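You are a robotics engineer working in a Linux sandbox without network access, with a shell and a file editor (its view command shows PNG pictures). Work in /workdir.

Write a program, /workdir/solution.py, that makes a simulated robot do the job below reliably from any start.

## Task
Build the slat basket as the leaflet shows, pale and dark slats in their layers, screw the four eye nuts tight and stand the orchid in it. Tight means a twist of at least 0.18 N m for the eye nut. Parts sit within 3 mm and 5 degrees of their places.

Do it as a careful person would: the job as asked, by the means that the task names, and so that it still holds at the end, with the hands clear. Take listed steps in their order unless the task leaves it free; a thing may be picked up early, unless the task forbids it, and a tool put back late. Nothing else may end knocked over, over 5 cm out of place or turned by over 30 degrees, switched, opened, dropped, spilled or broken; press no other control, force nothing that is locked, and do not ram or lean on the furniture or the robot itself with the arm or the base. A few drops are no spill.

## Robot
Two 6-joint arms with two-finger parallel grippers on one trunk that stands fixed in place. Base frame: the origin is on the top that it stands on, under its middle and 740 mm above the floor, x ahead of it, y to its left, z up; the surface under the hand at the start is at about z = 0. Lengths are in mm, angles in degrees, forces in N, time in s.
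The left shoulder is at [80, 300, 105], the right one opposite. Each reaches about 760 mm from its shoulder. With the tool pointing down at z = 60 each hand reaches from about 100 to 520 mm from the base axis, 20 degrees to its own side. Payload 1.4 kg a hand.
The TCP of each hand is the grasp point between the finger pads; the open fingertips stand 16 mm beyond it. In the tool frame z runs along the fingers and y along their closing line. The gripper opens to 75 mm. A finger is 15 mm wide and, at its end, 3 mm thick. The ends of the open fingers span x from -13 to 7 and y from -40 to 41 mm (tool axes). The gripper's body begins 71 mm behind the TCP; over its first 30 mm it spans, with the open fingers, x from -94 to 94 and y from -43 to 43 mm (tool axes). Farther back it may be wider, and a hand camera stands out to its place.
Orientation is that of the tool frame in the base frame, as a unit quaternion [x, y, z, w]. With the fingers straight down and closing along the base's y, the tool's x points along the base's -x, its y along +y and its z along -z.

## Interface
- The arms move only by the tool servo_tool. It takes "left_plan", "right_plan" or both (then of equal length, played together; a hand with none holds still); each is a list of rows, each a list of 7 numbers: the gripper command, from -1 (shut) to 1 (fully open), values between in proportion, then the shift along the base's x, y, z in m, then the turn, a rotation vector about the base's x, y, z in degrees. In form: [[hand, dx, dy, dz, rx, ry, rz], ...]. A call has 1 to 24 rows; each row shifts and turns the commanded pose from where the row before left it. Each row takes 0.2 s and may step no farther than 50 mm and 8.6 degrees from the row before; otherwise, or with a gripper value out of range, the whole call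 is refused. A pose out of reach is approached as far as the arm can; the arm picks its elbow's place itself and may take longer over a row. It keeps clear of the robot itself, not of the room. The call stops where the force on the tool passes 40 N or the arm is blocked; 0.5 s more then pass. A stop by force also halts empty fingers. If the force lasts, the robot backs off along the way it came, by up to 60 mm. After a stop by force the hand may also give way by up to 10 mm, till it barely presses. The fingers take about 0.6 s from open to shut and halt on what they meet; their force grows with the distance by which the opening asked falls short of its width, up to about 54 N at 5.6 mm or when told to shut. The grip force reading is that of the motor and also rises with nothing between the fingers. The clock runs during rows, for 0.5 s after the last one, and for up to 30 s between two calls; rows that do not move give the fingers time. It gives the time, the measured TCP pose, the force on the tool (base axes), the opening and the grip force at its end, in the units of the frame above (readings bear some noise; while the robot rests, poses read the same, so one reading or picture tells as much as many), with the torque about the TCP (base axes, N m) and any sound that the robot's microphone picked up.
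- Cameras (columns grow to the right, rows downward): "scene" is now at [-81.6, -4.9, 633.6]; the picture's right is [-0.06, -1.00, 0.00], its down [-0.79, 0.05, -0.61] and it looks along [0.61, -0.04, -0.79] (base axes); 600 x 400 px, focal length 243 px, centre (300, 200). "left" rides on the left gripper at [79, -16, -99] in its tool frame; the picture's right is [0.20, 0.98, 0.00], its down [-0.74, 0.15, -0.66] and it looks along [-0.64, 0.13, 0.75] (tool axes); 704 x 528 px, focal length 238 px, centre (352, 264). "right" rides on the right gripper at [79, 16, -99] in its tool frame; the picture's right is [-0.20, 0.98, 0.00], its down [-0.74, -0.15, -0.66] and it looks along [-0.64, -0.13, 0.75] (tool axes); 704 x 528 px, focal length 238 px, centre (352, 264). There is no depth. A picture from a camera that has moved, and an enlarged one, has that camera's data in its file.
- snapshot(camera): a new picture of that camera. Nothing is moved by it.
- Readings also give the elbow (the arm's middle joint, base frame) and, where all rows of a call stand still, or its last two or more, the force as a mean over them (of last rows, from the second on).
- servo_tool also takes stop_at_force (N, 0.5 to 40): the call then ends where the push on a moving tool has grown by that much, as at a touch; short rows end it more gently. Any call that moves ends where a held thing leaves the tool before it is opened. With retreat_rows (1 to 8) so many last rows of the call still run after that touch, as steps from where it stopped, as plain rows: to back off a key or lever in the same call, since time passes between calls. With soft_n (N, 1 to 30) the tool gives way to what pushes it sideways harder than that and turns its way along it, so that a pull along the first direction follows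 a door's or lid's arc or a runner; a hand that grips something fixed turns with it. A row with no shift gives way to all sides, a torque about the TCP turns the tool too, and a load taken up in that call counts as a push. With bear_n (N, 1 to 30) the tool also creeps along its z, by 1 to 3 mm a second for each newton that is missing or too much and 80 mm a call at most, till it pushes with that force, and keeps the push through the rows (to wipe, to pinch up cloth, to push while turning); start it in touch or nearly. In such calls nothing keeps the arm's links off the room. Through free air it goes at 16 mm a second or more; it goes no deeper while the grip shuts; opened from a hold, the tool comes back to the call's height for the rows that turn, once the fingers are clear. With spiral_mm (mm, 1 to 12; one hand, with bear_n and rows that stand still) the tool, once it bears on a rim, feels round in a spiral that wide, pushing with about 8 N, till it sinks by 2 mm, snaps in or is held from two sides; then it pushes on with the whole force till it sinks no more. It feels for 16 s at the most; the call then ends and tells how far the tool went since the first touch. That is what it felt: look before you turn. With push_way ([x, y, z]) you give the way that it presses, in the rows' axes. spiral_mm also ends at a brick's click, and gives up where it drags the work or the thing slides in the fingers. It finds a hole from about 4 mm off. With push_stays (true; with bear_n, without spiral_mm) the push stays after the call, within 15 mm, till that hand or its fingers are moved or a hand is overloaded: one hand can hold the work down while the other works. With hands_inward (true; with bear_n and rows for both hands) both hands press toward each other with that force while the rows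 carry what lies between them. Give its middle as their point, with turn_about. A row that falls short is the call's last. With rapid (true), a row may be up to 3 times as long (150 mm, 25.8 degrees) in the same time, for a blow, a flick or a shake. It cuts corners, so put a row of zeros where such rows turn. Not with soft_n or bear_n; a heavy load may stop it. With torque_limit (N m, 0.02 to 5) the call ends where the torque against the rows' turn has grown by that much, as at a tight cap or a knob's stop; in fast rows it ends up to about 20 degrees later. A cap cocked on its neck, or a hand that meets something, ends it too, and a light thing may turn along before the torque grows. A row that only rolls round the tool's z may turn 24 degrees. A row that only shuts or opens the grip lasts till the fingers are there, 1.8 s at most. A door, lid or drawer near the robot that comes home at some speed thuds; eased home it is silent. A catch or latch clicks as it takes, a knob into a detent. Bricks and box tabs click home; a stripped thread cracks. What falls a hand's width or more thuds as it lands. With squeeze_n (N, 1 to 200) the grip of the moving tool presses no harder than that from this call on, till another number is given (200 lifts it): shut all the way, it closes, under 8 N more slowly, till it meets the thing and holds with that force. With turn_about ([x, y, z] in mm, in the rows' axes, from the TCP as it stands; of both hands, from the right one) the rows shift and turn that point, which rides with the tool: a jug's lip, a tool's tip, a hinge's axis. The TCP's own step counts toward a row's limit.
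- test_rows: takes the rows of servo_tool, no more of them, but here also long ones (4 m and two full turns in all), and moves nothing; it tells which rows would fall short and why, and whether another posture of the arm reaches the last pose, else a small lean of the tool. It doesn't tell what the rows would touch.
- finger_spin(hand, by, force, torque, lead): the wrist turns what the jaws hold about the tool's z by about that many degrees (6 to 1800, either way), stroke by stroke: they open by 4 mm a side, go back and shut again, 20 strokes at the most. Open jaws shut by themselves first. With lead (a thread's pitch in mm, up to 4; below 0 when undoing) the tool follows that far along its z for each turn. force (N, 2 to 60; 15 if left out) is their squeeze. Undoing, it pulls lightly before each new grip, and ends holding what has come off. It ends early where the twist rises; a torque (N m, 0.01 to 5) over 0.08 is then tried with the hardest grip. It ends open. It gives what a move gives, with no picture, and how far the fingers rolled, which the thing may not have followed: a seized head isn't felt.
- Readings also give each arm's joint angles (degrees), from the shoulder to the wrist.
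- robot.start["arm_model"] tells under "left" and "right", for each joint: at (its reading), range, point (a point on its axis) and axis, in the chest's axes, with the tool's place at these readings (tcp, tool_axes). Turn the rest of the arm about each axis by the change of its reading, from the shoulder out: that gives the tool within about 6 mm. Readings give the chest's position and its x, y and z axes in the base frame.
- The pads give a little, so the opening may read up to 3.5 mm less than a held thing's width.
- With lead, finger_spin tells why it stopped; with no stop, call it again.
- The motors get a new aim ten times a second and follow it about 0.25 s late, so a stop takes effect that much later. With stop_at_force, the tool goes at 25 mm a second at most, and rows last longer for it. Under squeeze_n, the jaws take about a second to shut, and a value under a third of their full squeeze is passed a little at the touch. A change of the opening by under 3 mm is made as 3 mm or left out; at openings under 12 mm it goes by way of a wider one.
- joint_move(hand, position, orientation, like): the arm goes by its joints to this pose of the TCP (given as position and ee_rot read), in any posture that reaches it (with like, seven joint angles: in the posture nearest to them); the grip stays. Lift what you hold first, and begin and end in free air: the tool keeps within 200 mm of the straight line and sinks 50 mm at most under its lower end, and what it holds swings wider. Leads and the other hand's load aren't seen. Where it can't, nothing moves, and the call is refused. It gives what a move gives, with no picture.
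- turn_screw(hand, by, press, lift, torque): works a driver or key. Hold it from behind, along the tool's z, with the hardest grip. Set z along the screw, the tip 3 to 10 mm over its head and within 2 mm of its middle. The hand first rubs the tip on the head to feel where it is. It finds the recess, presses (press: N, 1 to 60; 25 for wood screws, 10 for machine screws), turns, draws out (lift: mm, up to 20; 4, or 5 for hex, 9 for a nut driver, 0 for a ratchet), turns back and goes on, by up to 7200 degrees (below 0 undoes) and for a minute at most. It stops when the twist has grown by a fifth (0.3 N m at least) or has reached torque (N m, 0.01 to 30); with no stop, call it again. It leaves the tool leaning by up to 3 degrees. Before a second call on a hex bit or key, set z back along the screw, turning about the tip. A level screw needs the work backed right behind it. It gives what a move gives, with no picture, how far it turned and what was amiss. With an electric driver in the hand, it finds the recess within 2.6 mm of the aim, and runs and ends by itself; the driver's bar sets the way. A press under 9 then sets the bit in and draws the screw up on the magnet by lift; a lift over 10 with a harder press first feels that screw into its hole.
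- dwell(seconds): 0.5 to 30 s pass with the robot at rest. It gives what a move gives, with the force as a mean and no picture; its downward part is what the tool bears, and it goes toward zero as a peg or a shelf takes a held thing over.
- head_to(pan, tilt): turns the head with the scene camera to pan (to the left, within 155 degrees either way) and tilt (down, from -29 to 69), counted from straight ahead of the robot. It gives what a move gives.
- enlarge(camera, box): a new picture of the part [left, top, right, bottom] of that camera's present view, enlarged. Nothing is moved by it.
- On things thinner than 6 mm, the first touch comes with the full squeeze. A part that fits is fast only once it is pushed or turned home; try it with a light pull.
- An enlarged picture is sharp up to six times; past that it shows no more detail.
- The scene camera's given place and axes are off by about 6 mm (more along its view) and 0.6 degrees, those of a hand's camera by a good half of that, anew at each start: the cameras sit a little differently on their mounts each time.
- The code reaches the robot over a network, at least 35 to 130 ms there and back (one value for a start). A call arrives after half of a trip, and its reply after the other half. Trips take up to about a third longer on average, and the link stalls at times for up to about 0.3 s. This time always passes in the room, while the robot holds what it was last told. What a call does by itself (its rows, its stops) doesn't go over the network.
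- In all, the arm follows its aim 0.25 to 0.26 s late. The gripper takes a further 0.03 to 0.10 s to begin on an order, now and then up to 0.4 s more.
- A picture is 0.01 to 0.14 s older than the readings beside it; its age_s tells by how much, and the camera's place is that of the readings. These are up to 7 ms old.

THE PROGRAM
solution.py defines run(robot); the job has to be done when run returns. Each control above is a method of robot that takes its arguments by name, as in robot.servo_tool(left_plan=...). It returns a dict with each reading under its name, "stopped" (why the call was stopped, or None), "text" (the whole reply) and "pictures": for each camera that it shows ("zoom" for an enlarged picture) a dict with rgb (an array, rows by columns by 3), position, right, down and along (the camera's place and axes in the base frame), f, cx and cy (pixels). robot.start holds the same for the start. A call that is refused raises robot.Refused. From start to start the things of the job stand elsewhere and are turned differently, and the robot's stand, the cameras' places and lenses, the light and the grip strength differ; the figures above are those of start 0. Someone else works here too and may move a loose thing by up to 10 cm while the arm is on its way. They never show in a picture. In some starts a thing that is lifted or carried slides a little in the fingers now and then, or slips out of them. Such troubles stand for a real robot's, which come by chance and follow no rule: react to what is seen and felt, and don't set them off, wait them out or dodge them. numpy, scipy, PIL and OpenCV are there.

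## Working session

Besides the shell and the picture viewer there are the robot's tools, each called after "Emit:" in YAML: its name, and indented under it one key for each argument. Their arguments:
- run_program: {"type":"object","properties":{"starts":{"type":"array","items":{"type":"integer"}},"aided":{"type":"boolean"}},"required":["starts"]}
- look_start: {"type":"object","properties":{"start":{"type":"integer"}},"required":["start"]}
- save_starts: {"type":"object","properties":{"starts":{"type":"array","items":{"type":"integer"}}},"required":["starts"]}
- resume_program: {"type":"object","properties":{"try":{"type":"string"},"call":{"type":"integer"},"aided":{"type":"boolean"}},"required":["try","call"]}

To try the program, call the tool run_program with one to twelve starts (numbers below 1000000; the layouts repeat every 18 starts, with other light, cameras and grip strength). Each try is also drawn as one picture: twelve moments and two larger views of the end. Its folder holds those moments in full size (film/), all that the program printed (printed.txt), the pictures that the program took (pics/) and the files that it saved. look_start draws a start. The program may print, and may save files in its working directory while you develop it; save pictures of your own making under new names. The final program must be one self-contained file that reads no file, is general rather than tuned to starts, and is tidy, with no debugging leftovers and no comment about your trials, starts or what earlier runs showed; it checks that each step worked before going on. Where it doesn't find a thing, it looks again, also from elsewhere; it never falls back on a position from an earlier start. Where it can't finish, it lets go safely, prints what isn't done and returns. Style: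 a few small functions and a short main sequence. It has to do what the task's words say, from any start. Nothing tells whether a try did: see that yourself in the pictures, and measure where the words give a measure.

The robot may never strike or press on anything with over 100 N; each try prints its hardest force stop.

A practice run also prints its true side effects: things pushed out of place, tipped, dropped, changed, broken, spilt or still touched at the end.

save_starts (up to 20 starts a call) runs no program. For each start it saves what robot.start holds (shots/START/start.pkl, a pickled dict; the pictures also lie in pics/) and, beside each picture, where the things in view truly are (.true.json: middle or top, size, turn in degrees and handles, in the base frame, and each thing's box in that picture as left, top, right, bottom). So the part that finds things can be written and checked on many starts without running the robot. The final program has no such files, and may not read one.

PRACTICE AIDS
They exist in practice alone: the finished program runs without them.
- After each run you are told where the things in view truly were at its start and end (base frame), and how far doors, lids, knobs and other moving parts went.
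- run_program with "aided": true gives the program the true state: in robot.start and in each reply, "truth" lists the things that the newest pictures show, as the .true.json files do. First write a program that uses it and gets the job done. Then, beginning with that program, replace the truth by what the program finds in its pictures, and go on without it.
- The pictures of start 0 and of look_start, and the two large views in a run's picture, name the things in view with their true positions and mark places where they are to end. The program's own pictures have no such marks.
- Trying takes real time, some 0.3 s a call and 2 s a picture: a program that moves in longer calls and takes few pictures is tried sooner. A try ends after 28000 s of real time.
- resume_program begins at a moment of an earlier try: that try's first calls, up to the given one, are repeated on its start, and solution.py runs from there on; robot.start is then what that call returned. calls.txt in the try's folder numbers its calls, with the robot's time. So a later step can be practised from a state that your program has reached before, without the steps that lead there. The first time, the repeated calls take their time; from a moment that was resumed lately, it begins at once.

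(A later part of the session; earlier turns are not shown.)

Emit:
run_program:
  starts: [3086,3045,3046,3047,3048,3049,3051,3052,3053,3057,3067,3075]

```text
start 3086: the program ran to its end; ended at 2432 s after 1201 calls; force stops 0; side effects: none; picture: runs/053_start3086/film.png
truly, at the start (base frame, mm): pale slat middle [202.0, -106.0, 7.0], turned 92.0 degrees; pale slat middle [333.0, 34.0, 7.0], turned 0.0 degrees; pale slat middle [331.0, 116.0, 7.0], turned -148.0 degrees; pale slat middle [319.0, 212.0, 7.0], turned -175.0 degrees; dark slat middle [587.0, -371.0, 7.0], turned -178.0 degrees; dark slat middle [270.0, -317.0, 7.0], turned 6.0 degrees; dark slat middle [316.0, -253.0, 7.0], turned -3.0 degrees; dark slat middle [411.0, -573.0, 7.0], turned -53.0 degrees; pale slat middle [328.0, 286.0, 7.0], turned -2.0 degrees; pale slat middle [420.0, 427.0, 7.0], turned 111.0 degrees; pale slat middle [446.0, 143.0, 7.0], turned -89.0 degrees; pale slat middle [491.0, 159.0, 7.0], turned -98.0 degrees; dark slat middle [253.0, -406.0, 7.0], turned -1.0 degrees; dark slat middle [447.0, -319.0, 7.0], turned -104.0 degrees; basket orchid middle [217.0, -579.0, 72.0], turned -147.0 degrees; eye nut middle [451.0, -458.0, 7.0], turned 32.0 degrees
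truly, at the end (base frame, mm): pale slat middle [377.0, -167.0, 30.0], turned -1.0 degrees; pale slat middle [379.0, -43.0, 30.0], turned -1.0 degrees; pale slat middle [440.0, -107.0, 44.0], turned -91.0 degrees; pale slat middle [316.0, -103.0, 44.0], turned 89.0 degrees; dark slat middle [378.0, -44.0, 114.0], turned 179.0 degrees; dark slat middle [316.0, -105.0, 72.0], turned 89.0 degrees; dark slat middle [379.0, -44.0, 58.0], turned -1.0 degrees; dark slat middle [378.0, -167.0, 114.0], turned 0.0 degrees; pale slat middle [317.0, -105.0, 100.0], turned -91.0 degrees; pale slat middle [440.0, -107.0, 100.0], turned 89.0 degrees; pale slat middle [377.0, -168.0, 86.0], turned 179.0 degrees; pale slat middle [379.0, -43.0, 86.0], turned -1.0 degrees; dark slat middle [377.0, -168.0, 58.0], turned -1.0 degrees; dark slat middle [440.0, -107.0, 72.0], turned -91.0 degrees; basket orchid middle [378.0, -109.0, 108.0], turned -93.0 degrees; eye nut middle [315.0, -166.0, 140.0], turned -154.0 degrees

start 3045: the program ran to its end; ended at 2352 s after 1141 calls; force stops 0; side effects: none; picture: runs/053_start3045/film.png
truly, at the start (base frame, mm): pale slat middle [244.0, -59.0, 7.0], turned 13.0 degrees; pale slat middle [228.0, 3.0, 7.0], turned -179.0 degrees; pale slat middle [316.0, 40.0, 7.0], turned 0.0 degrees; pale slat middle [308.0, 83.0, 7.0], turned -4.0 degrees; dark slat middle [283.0, -359.0, 7.0], turned 5.0 degrees; dark slat middle [309.0, -413.0, 7.0], turned 4.0 degrees; dark slat middle [307.0, -464.0, 7.0], turned 7.0 degrees; dark slat middle [303.0, -514.0, 7.0], turned -3.0 degrees; pale slat middle [193.0, 145.0, 7.0], turned -5.0 degrees; pale slat middle [256.0, 265.0, 7.0], turned 176.0 degrees; pale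 slat middle [438.0, 64.0, 7.0], turned 94.0 degrees; pale slat middle [519.0, -30.0, 7.0], turned -91.0 degrees; dark slat middle [270.0, -646.0, 7.0], turned -32.0 degrees; dark slat middle [437.0, -404.0, 7.0], turned 103.0 degrees; basket orchid middle [472.0, -681.0, 72.0], turned -26.0 degrees; eye nut middle [208.0, -307.0, 7.0], turned -114.0 degrees
truly, at the end (base frame, mm): pale slat middle [378.0, -268.0, 30.0], turned -1.0 degrees; pale slat middle [440.0, -206.0, 44.0], turned -90.0 degrees; pale slat middle [380.0, -143.0, 30.0], turned -1.0 degrees; pale slat middle [317.0, -205.0, 44.0], turned 89.0 degrees; dark slat middle [377.0, -268.0, 58.0], turned -1.0 degrees; dark slat middle [379.0, -143.0, 58.0], turned -1.0 degrees; dark slat middle [441.0, -207.0, 72.0], turned 89.0 degrees; dark slat middle [316.0, -205.0, 72.0], turned 89.0 degrees; pale slat middle [377.0, -268.0, 86.0], turned -1.0 degrees; pale slat middle [317.0, -205.0, 100.0], turned 89.0 degrees; pale slat middle [380.0, -143.0, 86.0], turned -1.0 degrees; pale slat middle [441.0, -206.0, 100.0], turned -91.0 degrees; dark slat middle [378.0, -267.0, 114.0], turned -1.0 degrees; dark slat middle [380.0, -144.0, 114.0], turned 179.0 degrees; basket orchid middle [380.0, -202.0, 108.0], turned 90.0 degrees; eye nut middle [317.0, -142.0, 140.0], turned -147.0 degrees

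start 3046: the program ran to its end; ended at 2496 s after 1196 calls; force stops 0; side effects: none; picture: runs/053_start3046/film.png
truly, at the start (base frame, mm): pale slat middle [287.0, -42.0, 7.0], turned 0.0 degrees; pale slat middle [208.0, 16.0, 7.0], turned 5.0 degrees; pale slat middle [444.0, 165.0, 7.0], turned 101.0 degrees; pale slat middle [299.0, 98.0, 7.0], turned -3.0 degrees; dark slat middle [282.0, -328.0, 7.0], turned -9.0 degrees; dark slat middle [271.0, -394.0, 7.0], turned -5.0 degrees; dark slat middle [301.0, -444.0, 7.0], turned 2.0 degrees; dark slat middle [260.0, -506.0, 7.0], turned 1.0 degrees; pale slat middle [323.0, 184.0, 7.0], turned -16.0 degrees; pale slat middle [118.0, 137.0, 7.0], turned -21.0 degrees; pale slat middle [353.0, -87.0, 7.0], turned -1.0 degrees; pale slat middle [508.0, 66.0, 7.0], turned -83.0 degrees; dark slat middle [206.0, -655.0, 7.0], turned -64.0 degrees; dark slat middle [424.0, -494.0, 7.0], turned 100.0 degrees; basket orchid middle [566.0, -604.0, 72.0], turned -79.0 degrees; eye nut middle [406.0, -678.0, 7.0], turned -16.0 degrees
truly, at the end (base frame, mm): pale slat middle [377.0, -268.0, 30.0], turned -1.0 degrees; pale slat middle [441.0, -207.0, 44.0], turned 89.0 degrees; pale slat middle [317.0, -204.0, 100.0], turned 89.0 degrees; pale slat middle [316.0, -205.0, 44.0], turned 88.0 degrees; dark slat middle [441.0, -207.0, 72.0], turned 89.0 degrees; dark slat middle [379.0, -144.0, 114.0], turned -1.0 degrees; dark slat middle [378.0, -144.0, 58.0], turned -1.0 degrees; dark slat middle [376.0, -267.0, 58.0], turned -1.0 degrees; pale slat middle [379.0, -144.0, 86.0], turned 179.0 degrees; pale slat middle [377.0, -268.0, 86.0], turned 179.0 degrees; pale slat middle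 [379.0, -144.0, 30.0], turned -1.0 degrees; pale slat middle [440.0, -207.0, 100.0], turned -91.0 degrees; dark slat middle [316.0, -205.0, 72.0], turned 89.0 degrees; dark slat middle [378.0, -267.0, 114.0], turned 179.0 degrees; basket orchid middle [378.0, -202.0, 108.0], turned 90.0 degrees; eye nut middle [439.0, -268.0, 140.0], turned 91.0 degrees

start 3047: the program ran to its end; ended at 2582 s after 1220 calls; force stops 0; side effects: none; picture: runs/053_start3047/film.png
truly, at the start (base frame, mm): pale slat middle [171.0, -27.0, 7.0], turned -164.0 degrees; pale slat middle [225.0, 110.0, 7.0], turned 6.0 degrees; pale slat middle [300.0, 164.0, 7.0], turned 1.0 degrees; pale slat middle [323.0, 205.0, 7.0], turned -1.0 degrees; dark slat middle [198.0, -226.0, 7.0], turned 0.0 degrees; dark slat middle [207.0, -304.0, 7.0], turned 13.0 degrees; dark slat middle [328.0, -363.0, 7.0], turned -4.0 degrees; dark slat middle [278.0, -539.0, 7.0], turned -154.0 degrees; pale slat middle [155.0, 230.0, 7.0], turned 102.0 degrees; pale slat middle [420.0, 355.0, 7.0], turned 56.0 degrees; pale slat middle [435.0, 85.0, 7.0], turned 85.0 degrees; pale slat middle [499.0, 170.0, 7.0], turned 96.0 degrees; dark slat middle [234.0, -428.0, 7.0], turned 16.0 degrees; dark slat middle [477.0, -405.0, 7.0], turned 2.0 degrees; basket orchid middle [473.0, -479.0, 72.0], turned -14.0 degrees; eye nut middle [360.0, -416.0, 7.0], turned -9.0 degrees
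truly, at the end (base frame, mm): pale slat middle [316.0, -104.0, 44.0], turned 90.0 degrees; pale slat middle [378.0, -168.0, 30.0], turned -1.0 degrees; pale slat middle [441.0, -106.0, 44.0], turned 89.0 degrees; pale slat middle [379.0, -42.0, 86.0], turned -1.0 degrees; dark slat middle [317.0, -105.0, 72.0], turned 90.0 degrees; dark slat middle [378.0, -167.0, 114.0], turned -1.0 degrees; dark slat middle [379.0, -43.0, 58.0], turned -1.0 degrees; dark slat middle [440.0, -106.0, 72.0], turned -91.0 degrees; pale slat middle [378.0, -167.0, 86.0], turned -1.0 degrees; pale slat middle [317.0, -104.0, 100.0], turned -90.0 degrees; pale slat middle [379.0, -44.0, 30.0], turned -1.0 degrees; pale slat middle [440.0, -106.0, 100.0], turned 90.0 degrees; dark slat middle [376.0, -167.0, 58.0], turned -1.0 degrees; dark slat middle [379.0, -43.0, 114.0], turned 0.0 degrees; basket orchid middle [380.0, -102.0, 108.0], turned 88.0 degrees; eye nut middle [439.0, -168.0, 140.0], turned 115.0 degrees

start 3048: the program ran to its end; ended at 2229 s after 1110 calls; force stops 0; side effects: none; picture: runs/053_start3048/film.png
truly, at the start (base frame, mm): pale slat middle [191.0, -164.0, 7.0], turned 70.0 degrees; pale slat middle [258.0, 35.0, 7.0], turned -165.0 degrees; pale slat middle [318.0, 120.0, 7.0], turned 18.0 degrees; pale slat middle [327.0, 199.0, 7.0], turned 6.0 degrees; dark slat middle [296.0, -275.0, 7.0], turned -3.0 degrees; dark slat middle [323.0, -317.0, 7.0], turned 0.0 degrees; dark slat middle [247.0, -371.0, 7.0], turned -7.0 degrees; dark slat middle [321.0, -469.0, 7.0], turned -155.0 degrees; pale slat middle [465.0, 303.0, 7.0], turned -145.0 degrees; pale slat middle [256.0, 386.0, 7.0], turned -101.0 degrees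; pale slat middle [447.0, 101.0, 7.0], turned -84.0 degrees; pale slat middle [494.0, 127.0, 7.0], turned -88.0 degrees; dark slat middle [360.0, -557.0, 7.0], turned -7.0 degrees; dark slat middle [449.0, -361.0, 7.0], turned -88.0 degrees; basket orchid middle [558.0, -535.0, 72.0], turned -43.0 degrees; eye nut middle [378.0, -623.0, 7.0], turned -91.0 degrees
truly, at the end (base frame, mm): pale slat middle [441.0, -105.0, 44.0], turned 89.0 degrees; pale slat middle [378.0, -168.0, 30.0], turned 179.0 degrees; pale slat middle [379.0, -43.0, 30.0], turned -1.0 degrees; pale slat middle [377.0, -168.0, 86.0], turned -1.0 degrees; dark slat middle [377.0, -168.0, 58.0], turned -1.0 degrees; dark slat middle [380.0, -43.0, 58.0], turned -1.0 degrees; dark slat middle [379.0, -44.0, 114.0], turned -1.0 degrees; dark slat middle [317.0, -105.0, 72.0], turned -91.0 degrees; pale slat middle [317.0, -104.0, 100.0], turned 89.0 degrees; pale slat middle [441.0, -105.0, 100.0], turned 89.0 degrees; pale slat middle [316.0, -103.0, 44.0], turned -90.0 degrees; pale slat middle [380.0, -42.0, 86.0], turned -1.0 degrees; dark slat middle [377.0, -168.0, 114.0], turned -1.0 degrees; dark slat middle [441.0, -107.0, 72.0], turned 89.0 degrees; basket orchid middle [379.0, -102.0, 108.0], turned 90.0 degrees; eye nut middle [317.0, -42.0, 140.0], turned -151.0 degrees

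start 3049: the program ran to its end; ended at 2327 s after 1117 calls; force stops 0; side effects: none; picture: runs/053_start3049/film.png
truly, at the start (base frame, mm): pale slat middle [333.0, 337.0, 7.0], turned -161.0 degrees; pale slat middle [303.0, 410.0, 7.0], turned -5.0 degrees; pale slat middle [306.0, 465.0, 7.0], turned -2.0 degrees; pale slat middle [323.0, 505.0, 7.0], turned -1.0 degrees; dark slat middle [264.0, 43.0, 7.0], turned -170.0 degrees; dark slat middle [305.0, -22.0, 7.0], turned 3.0 degrees; dark slat middle [311.0, -67.0, 7.0], turned 1.0 degrees; dark slat middle [320.0, -128.0, 7.0], turned 177.0 degrees; pale slat middle [188.0, 582.0, 7.0], turned -13.0 degrees; pale slat middle [164.0, 695.0, 7.0], turned -16.0 degrees; pale slat middle [492.0, 601.0, 7.0], turned 137.0 degrees; pale slat middle [471.0, 380.0, 7.0], turned -71.0 degrees; dark slat middle [164.0, -139.0, 7.0], turned 74.0 degrees; dark slat middle [443.0, -38.0, 7.0], turned -94.0 degrees; basket orchid middle [353.0, -289.0, 72.0], turned 89.0 degrees; eye nut middle [387.0, -171.0, 7.0], turned 160.0 degrees
truly, at the end (base frame, mm): pale slat middle [316.0, 197.0, 44.0], turned 89.0 degrees; pale slat middle [376.0, 134.0, 30.0], turned -1.0 degrees; pale slat middle [378.0, 258.0, 30.0], turned -1.0 degrees; pale slat middle [440.0, 195.0, 44.0], turned -91.0 degrees; dark slat middle [379.0, 258.0, 58.0], turned 179.0 degrees; dark slat middle [379.0, 257.0, 114.0], turned -1.0 degrees; dark slat middle [377.0, 134.0, 58.0], turned -1.0 degrees; dark slat middle [316.0, 197.0, 72.0], turned 89.0 degrees; pale slat middle [376.0, 133.0, 86.0], turned -1.0 degrees; pale slat middle [379.0, 257.0, 86.0], turned 179.0 degrees; pale slat middle [316.0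, 197.0, 100.0], turned 89.0 degrees; pale slat middle [440.0, 193.0, 100.0], turned -91.0 degrees; dark slat middle [440.0, 195.0, 72.0], turned 89.0 degrees; dark slat middle [376.0, 133.0, 114.0], turned -2.0 degrees; basket orchid middle [377.0, 191.0, 108.0], turned -91.0 degrees; eye nut middle [315.0, 134.0, 140.0], turned 157.0 degrees

start 3051: the program ran to its end; ended at 2222 s after 1084 calls; force stops 0; side effects: none; picture: runs/053_start3051/film.png
truly, at the start (base frame, mm): pale slat middle [212.0, -118.0, 7.0], turned 105.0 degrees; pale slat middle [289.0, 51.0, 7.0], turned -26.0 degrees; pale slat middle [298.0, 130.0, 7.0], turned 7.0 degrees; pale slat middle [335.0, 193.0, 7.0], turned -5.0 degrees; dark slat middle [239.0, -234.0, 7.0], turned 0.0 degrees; dark slat middle [280.0, -308.0, 7.0], turned 5.0 degrees; dark slat middle [293.0, -360.0, 7.0], turned -3.0 degrees; dark slat middle [284.0, -400.0, 7.0], turned 2.0 degrees; pale slat middle [425.0, 287.0, 7.0], turned -179.0 degrees; pale slat middle [455.0, 408.0, 7.0], turned 167.0 degrees; pale slat middle [444.0, 127.0, 7.0], turned -91.0 degrees; pale slat middle [491.0, 108.0, 7.0], turned -96.0 degrees; dark slat middle [253.0, -443.0, 7.0], turned 3.0 degrees; dark slat middle [427.0, -336.0, 7.0], turned -86.0 degrees; basket orchid middle [273.0, -564.0, 72.0], turned 111.0 degrees; eye nut middle [416.0, -230.0, 7.0], turned -85.0 degrees
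truly, at the end (base frame, mm): pale slat middle [441.0, -106.0, 44.0], turned 89.0 degrees; pale slat middle [376.0, -166.0, 30.0], turned -1.0 degrees; pale slat middle [380.0, -42.0, 30.0], turned -1.0 degrees; pale slat middle [317.0, -103.0, 44.0], turned -91.0 degrees; dark slat middle [377.0, -167.0, 58.0], turned -1.0 degrees; dark slat middle [377.0, -167.0, 114.0], turned 0.0 degrees; dark slat middle [317.0, -104.0, 72.0], turned 89.0 degrees; dark slat middle [440.0, -106.0, 72.0], turned 89.0 degrees; pale slat middle [441.0, -106.0, 100.0], turned 89.0 degrees; pale slat middle [316.0, -103.0, 100.0], turned 89.0 degrees; pale slat middle [378.0, -166.0, 86.0], turned 179.0 degrees; pale slat middle [379.0, -42.0, 86.0], turned -1.0 degrees; dark slat middle [380.0, -42.0, 58.0], turned -1.0 degrees; dark slat middle [380.0, -44.0, 114.0], turned -1.0 degrees; basket orchid middle [379.0, -107.0, 108.0], turned -89.0 degrees; eye nut middle [315.0, -166.0, 140.0], turned -138.0 degrees

start 3052: the program ran to its end; ended at 2316 s after 1143 calls; force stops 0; side effects: none; picture: runs/053_start3052/film.png
truly, at the start (base frame, mm): pale slat middle [302.0, 56.0, 7.0], turned -1.0 degrees; pale slat middle [254.0, 103.0, 7.0], turned 7.0 degrees; pale slat middle [323.0, 155.0, 7.0], turned -1.0 degrees; pale slat middle [237.0, 246.0, 7.0], turned 13.0 degrees; dark slat middle [322.0, -278.0, 7.0], turned 1.0 degrees; dark slat middle [333.0, -322.0, 7.0], turned 1.0 degrees; dark slat middle [310.0, -366.0, 7.0], turned 2.0 degrees; dark slat middle [285.0, -556.0, 7.0], turned 38.0 degrees; pale slat middle [379.0, 370.0, 7.0], turned 1.0 degrees; pale slat middle [271.0, 314.0, 7.0], turned -10.0 degrees; pale slat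 middle [453.0, 97.0, 7.0], turned -84.0 degrees; pale slat middle [498.0, 96.0, 7.0], turned -92.0 degrees; dark slat middle [323.0, -465.0, 7.0], turned 0.0 degrees; dark slat middle [490.0, -307.0, 7.0], turned -105.0 degrees; basket orchid middle [543.0, -492.0, 72.0], turned 18.0 degrees; eye nut middle [352.0, -422.0, 7.0], turned 16.0 degrees
truly, at the end (base frame, mm): pale slat middle [377.0, -167.0, 30.0], turned -1.0 degrees; pale slat middle [380.0, -43.0, 30.0], turned -1.0 degrees; pale slat middle [378.0, -168.0, 86.0], turned -1.0 degrees; pale slat middle [441.0, -107.0, 100.0], turned 89.0 degrees; dark slat middle [378.0, -44.0, 114.0], turned -1.0 degrees; dark slat middle [380.0, -43.0, 58.0], turned -1.0 degrees; dark slat middle [378.0, -168.0, 58.0], turned -1.0 degrees; dark slat middle [317.0, -105.0, 72.0], turned 89.0 degrees; pale slat middle [316.0, -104.0, 44.0], turned -90.0 degrees; pale slat middle [317.0, -104.0, 100.0], turned -91.0 degrees; pale slat middle [440.0, -106.0, 44.0], turned -91.0 degrees; pale slat middle [380.0, -42.0, 86.0], turned 0.0 degrees; dark slat middle [441.0, -107.0, 72.0], turned 89.0 degrees; dark slat middle [378.0, -168.0, 114.0], turned 179.0 degrees; basket orchid middle [379.0, -102.0, 108.0], turned 91.0 degrees; eye nut middle [317.0, -42.0, 140.0], turned -150.0 degrees

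start 3053: the program ran to its end; ended at 2426 s after 1173 calls; force stops 0; side effects: none; picture: runs/053_start3053/film.png
truly, at the start (base frame, mm): pale slat middle [315.0, 57.0, 7.0], turned -8.0 degrees; pale slat middle [339.0, 102.0, 7.0], turned 0.0 degrees; pale slat middle [312.0, 159.0, 7.0], turned 1.0 degrees; pale slat middle [245.0, 204.0, 7.0], turned -5.0 degrees; dark slat middle [171.0, -156.0, 7.0], turned 28.0 degrees; dark slat middle [318.0, -287.0, 7.0], turned 12.0 degrees; dark slat middle [382.0, -360.0, 7.0], turned -180.0 degrees; dark slat middle [297.0, -433.0, 7.0], turned 9.0 degrees; pale slat middle [451.0, 333.0, 7.0], turned -84.0 degrees; pale slat middle [281.0, 399.0, 7.0], turned -94.0 degrees; pale slat middle [449.0, 101.0, 7.0], turned -87.0 degrees; pale slat middle [517.0, 134.0, 7.0], turned -90.0 degrees; dark slat middle [258.0, -541.0, 7.0], turned 171.0 degrees; dark slat middle [505.0, -538.0, 7.0], turned 174.0 degrees; basket orchid middle [461.0, -460.0, 72.0], turned -80.0 degrees; eye nut middle [503.0, -31.0, 7.0], turned -21.0 degrees
truly, at the end (base frame, mm): pale slat middle [378.0, -168.0, 30.0], turned -1.0 degrees; pale slat middle [379.0, -44.0, 30.0], turned -1.0 degrees; pale slat middle [378.0, -168.0, 86.0], turned -1.0 degrees; pale slat middle [316.0, -104.0, 44.0], turned -90.0 degrees; dark slat middle [377.0, -168.0, 114.0], turned -1.0 degrees; dark slat middle [376.0, -168.0, 58.0], turned -1.0 degrees; dark slat middle [317.0, -105.0, 72.0], turned -91.0 degrees; dark slat middle [378.0, -44.0, 58.0], turned -1.0 degrees; pale slat middle [379.0, -44.0, 86.0], turned -1.0 degrees; pale slat middle [440.0, -106.0, 44.0], turned 89.0 degrees; pale slat middle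 [440.0, -107.0, 100.0], turned -91.0 degrees; pale slat middle [317.0, -105.0, 100.0], turned -91.0 degrees; dark slat middle [440.0, -107.0, 72.0], turned -91.0 degrees; dark slat middle [378.0, -44.0, 114.0], turned 179.0 degrees; basket orchid middle [377.0, -103.0, 108.0], turned 88.0 degrees; eye nut middle [315.0, -166.0, 140.0], turned 23.0 degrees

start 3057: the program ran to its end; ended at 2626 s after 1250 calls; force stops 0; side effects: none; picture: runs/053_start3057/film.png
truly, at the start (base frame, mm): pale slat middle [273.0, 5.0, 7.0], turned 0.0 degrees; pale slat middle [243.0, 63.0, 7.0], turned -8.0 degrees; pale slat middle [203.0, 136.0, 7.0], turned -174.0 degrees; pale slat middle [144.0, -108.0, 7.0], turned 114.0 degrees; dark slat middle [230.0, -304.0, 7.0], turned 11.0 degrees; dark slat middle [371.0, -636.0, 7.0], turned -97.0 degrees; dark slat middle [287.0, -410.0, 7.0], turned 1.0 degrees; dark slat middle [259.0, -362.0, 7.0], turned 6.0 degrees; pale slat middle [220.0, 211.0, 7.0], turned -11.0 degrees; pale slat middle [240.0, 346.0, 7.0], turned -135.0 degrees; pale slat middle [379.0, 114.0, 7.0], turned -86.0 degrees; pale slat middle [456.0, 167.0, 7.0], turned 104.0 degrees; dark slat middle [140.0, -575.0, 7.0], turned 168.0 degrees; dark slat middle [420.0, -345.0, 7.0], turned -88.0 degrees; basket orchid middle [475.0, -532.0, 72.0], turned -6.0 degrees; eye nut middle [137.0, -472.0, 7.0], turned 45.0 degrees
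truly, at the end (base frame, mm): pale slat middle [330.0, -94.0, 30.0], turned -1.0 degrees; pale slat middle [328.0, -217.0, 86.0], turned 0.0 degrees; pale slat middle [266.0, -153.0, 44.0], turned 89.0 degrees; pale slat middle [326.0, -217.0, 30.0], turned -2.0 degrees; dark slat middle [329.0, -94.0, 114.0], turned -1.0 degrees; dark slat middle [390.0, -157.0, 72.0], turned 89.0 degrees; dark slat middle [327.0, -217.0, 58.0], turned -2.0 degrees; dark slat middle [328.0, -217.0, 114.0], turned 0.0 degrees; pale slat middle [267.0, -154.0, 100.0], turned -91.0 degrees; pale slat middle [390.0, -155.0, 100.0], turned 89.0 degrees; pale slat middle [390.0, -156.0, 44.0], turned -91.0 degrees; pale slat middle [329.0, -94.0, 86.0], turned 179.0 degrees; dark slat middle [330.0, -94.0, 58.0], turned 179.0 degrees; dark slat middle [267.0, -155.0, 72.0], turned 89.0 degrees; basket orchid middle [328.0, -154.0, 108.0], turned 93.0 degrees; eye nut middle [389.0, -218.0, 140.0], turned 100.0 degrees

start 3067: the program ran to its end; ended at 1323 s after 693 calls; force stops 5, the hardest at 45 N; side effects: sb floor tipped; sb slat is still touched; sb slat is still touched; sb nut is still touched; picture: runs/053_start3067/film.png
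truly, at the start (base frame, mm): pale slat middle [333.0, 337.0, 7.0], turned -161.0 degrees; pale slat middle [303.0, 410.0, 7.0], turned -5.0 degrees; pale slat middle [306.0, 465.0, 7.0], turned -2.0 degrees; pale slat middle [323.0, 505.0, 7.0], turned -1.0 degrees; dark slat middle [264.0, 43.0, 7.0], turned -170.0 degrees; dark slat middle [305.0, -22.0, 7.0], turned 3.0 degrees; dark slat middle [311.0, -67.0, 7.0], turned 1.0 degrees; dark slat middle [320.0, -128.0, 7.0], turned 177.0 degrees; pale slat middle [188.0, 582.0, 7.0], turned -13.0 degrees; pale slat middle [164.0, 695.0, 7.0], turned -16.0 degrees; pale slat middle [492.0, 601.0, 7.0], turned 137.0 degrees; pale slat middle [471.0, 380.0, 7.0], turned -71.0 degrees; dark slat middle [164.0, -139.0, 7.0], turned 74.0 degrees; dark slat middle [443.0, -38.0, 7.0], turned -94.0 degrees; basket orchid middle [353.0, -289.0, 72.0], turned 89.0 degrees; eye nut middle [387.0, -171.0, 7.0], turned 160.0 degrees
truly, at the end (base frame, mm): pale slat middle [397.0, 375.0, 27.0], turned 145.0 degrees; pale slat middle [345.0, 299.0, 110.0], turned -34.0 degrees; pale slat middle [427.0, 309.0, 79.0], turned -125.0 degrees; pale slat middle [366.0, 329.0, 152.0], turned -34.0 degrees; dark slat middle [356.0, 314.0, 131.0], turned 146.0 degrees; dark slat middle [407.0, 391.0, 48.0], turned -34.0 degrees; dark slat middle [439.0, 325.0, 100.0], turned -124.0 degrees; dark slat middle [376.0, 345.0, 172.0], turned 146.0 degrees; pale slat middle [326.0, 379.0, 79.0], turned -125.0 degrees; pale slat middle [449.0, 340.0, 120.0], turned 55.0 degrees; pale slat middle [347.0, 410.0, 120.0], turned 55.0 degrees; pale slat middle [418.0, 406.0, 68.0], turned -34.0 degrees; dark slat middle [336.0, 395.0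, 99.0], turned 55.0 degrees; dark slat middle [429.0, 421.0, 89.0], turned -34.0 degrees; basket orchid middle [353.0, -289.0, 72.0], turned 89.0 degrees; eye nut middle [335.0, 395.0, 192.0], turned -76.0 degrees
Trouble: the basket does not show in its place
Trouble: the left arm is held up
Trouble: the left arm was stopped: stopped in row 2 (left hand): the force on the tool passed its limit at 42 N (the readings are from after the stop); the commanded pose is now the measured one
Trouble: the left arm is held up
Trouble: the left arm was stopped: stopped in row 4 (left hand): the force on the tool passed its limit at 44 N (the readings are from after the stop); the commanded pose is now the measured one
Trouble: the left arm is held up
Trouble: the left arm was stopped: stopped in row 2 (left hand): the force on the tool passed its limit at 44 N (the readings are from after the stop); the commanded pose is now the measured one
Trouble: the left arm is held up
Gave up, as the left arm is held up. Not done: screw on eye nut 2; screw on eye nut 3; screw on eye nut 4; stand the orchid in the basket; centre the orchid
The arms are not parked, as the left arm was stopped: stopped in row 6 (left hand): the force on the tool passed its limit at 43 N (the readings are from after the stop); the commanded pose is now the measured one

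start 3075: the program ran to its end; ended at 2823 s after 1337 calls; force stops 0; side effects: none; picture: runs/053_start3075/film.png
truly, at the start (base frame, mm): pale slat middle [273.0, 5.0, 7.0], turned 0.0 degrees; pale slat middle [243.0, 63.0, 7.0], turned -8.0 degrees; pale slat middle [203.0, 136.0, 7.0], turned -174.0 degrees; pale slat middle [144.0, -108.0, 7.0], turned 114.0 degrees; dark slat middle [230.0, -304.0, 7.0], turned 11.0 degrees; dark slat middle [371.0, -636.0, 7.0], turned -97.0 degrees; dark slat middle [287.0, -410.0, 7.0], turned 1.0 degrees; dark slat middle [259.0, -362.0, 7.0], turned 6.0 degrees; pale slat middle [220.0, 211.0, 7.0], turned -11.0 degrees; pale slat middle [240.0, 346.0, 7.0], turned -135.0 degrees; pale slat middle [379.0, 114.0, 7.0], turned -86.0 degrees; pale slat middle [456.0, 167.0, 7.0], turned 104.0 degrees; dark slat middle [140.0, -575.0, 7.0], turned 168.0 degrees; dark slat middle [420.0, -345.0, 7.0], turned -88.0 degrees; basket orchid middle [475.0, -532.0, 72.0], turned -6.0 degrees; eye nut middle [137.0, -472.0, 7.0], turned 45.0 degrees
truly, at the end (base frame, mm): pale slat middle [329.0, -94.0, 30.0], turned -1.0 degrees; pale slat middle [389.0, -157.0, 44.0], turned 89.0 degrees; pale slat middle [266.0, -155.0, 44.0], turned -91.0 degrees; pale slat middle [326.0, -218.0, 30.0], turned -1.0 degrees; dark slat middle [330.0, -94.0, 114.0], turned -1.0 degrees; dark slat middle [327.0, -217.0, 114.0], turned 0.0 degrees; dark slat middle [326.0, -217.0, 58.0], turned -1.0 degrees; dark slat middle [267.0, -155.0, 72.0], turned 89.0 degrees; pale slat middle [267.0, -155.0, 100.0], turned -91.0 degrees; pale slat middle [389.0, -157.0, 100.0], turned 89.0 degrees; pale slat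 middle [327.0, -218.0, 86.0], turned 179.0 degrees; pale slat middle [330.0, -94.0, 86.0], turned 179.0 degrees; dark slat middle [329.0, -94.0, 58.0], turned 179.0 degrees; dark slat middle [390.0, -157.0, 72.0], turned 89.0 degrees; basket orchid middle [329.0, -153.0, 108.0], turned 87.0 degrees; eye nut middle [389.0, -218.0, 140.0], turned 98.0 degrees
Trouble: the right arm was stopped: stopped in row 7 (right hand): the arm was blocked; the commanded pose is now the measured one
Trouble: the right arm was stopped: stopped in row 8 (right hand): the arm was blocked; the commanded pose is now the measured one
```

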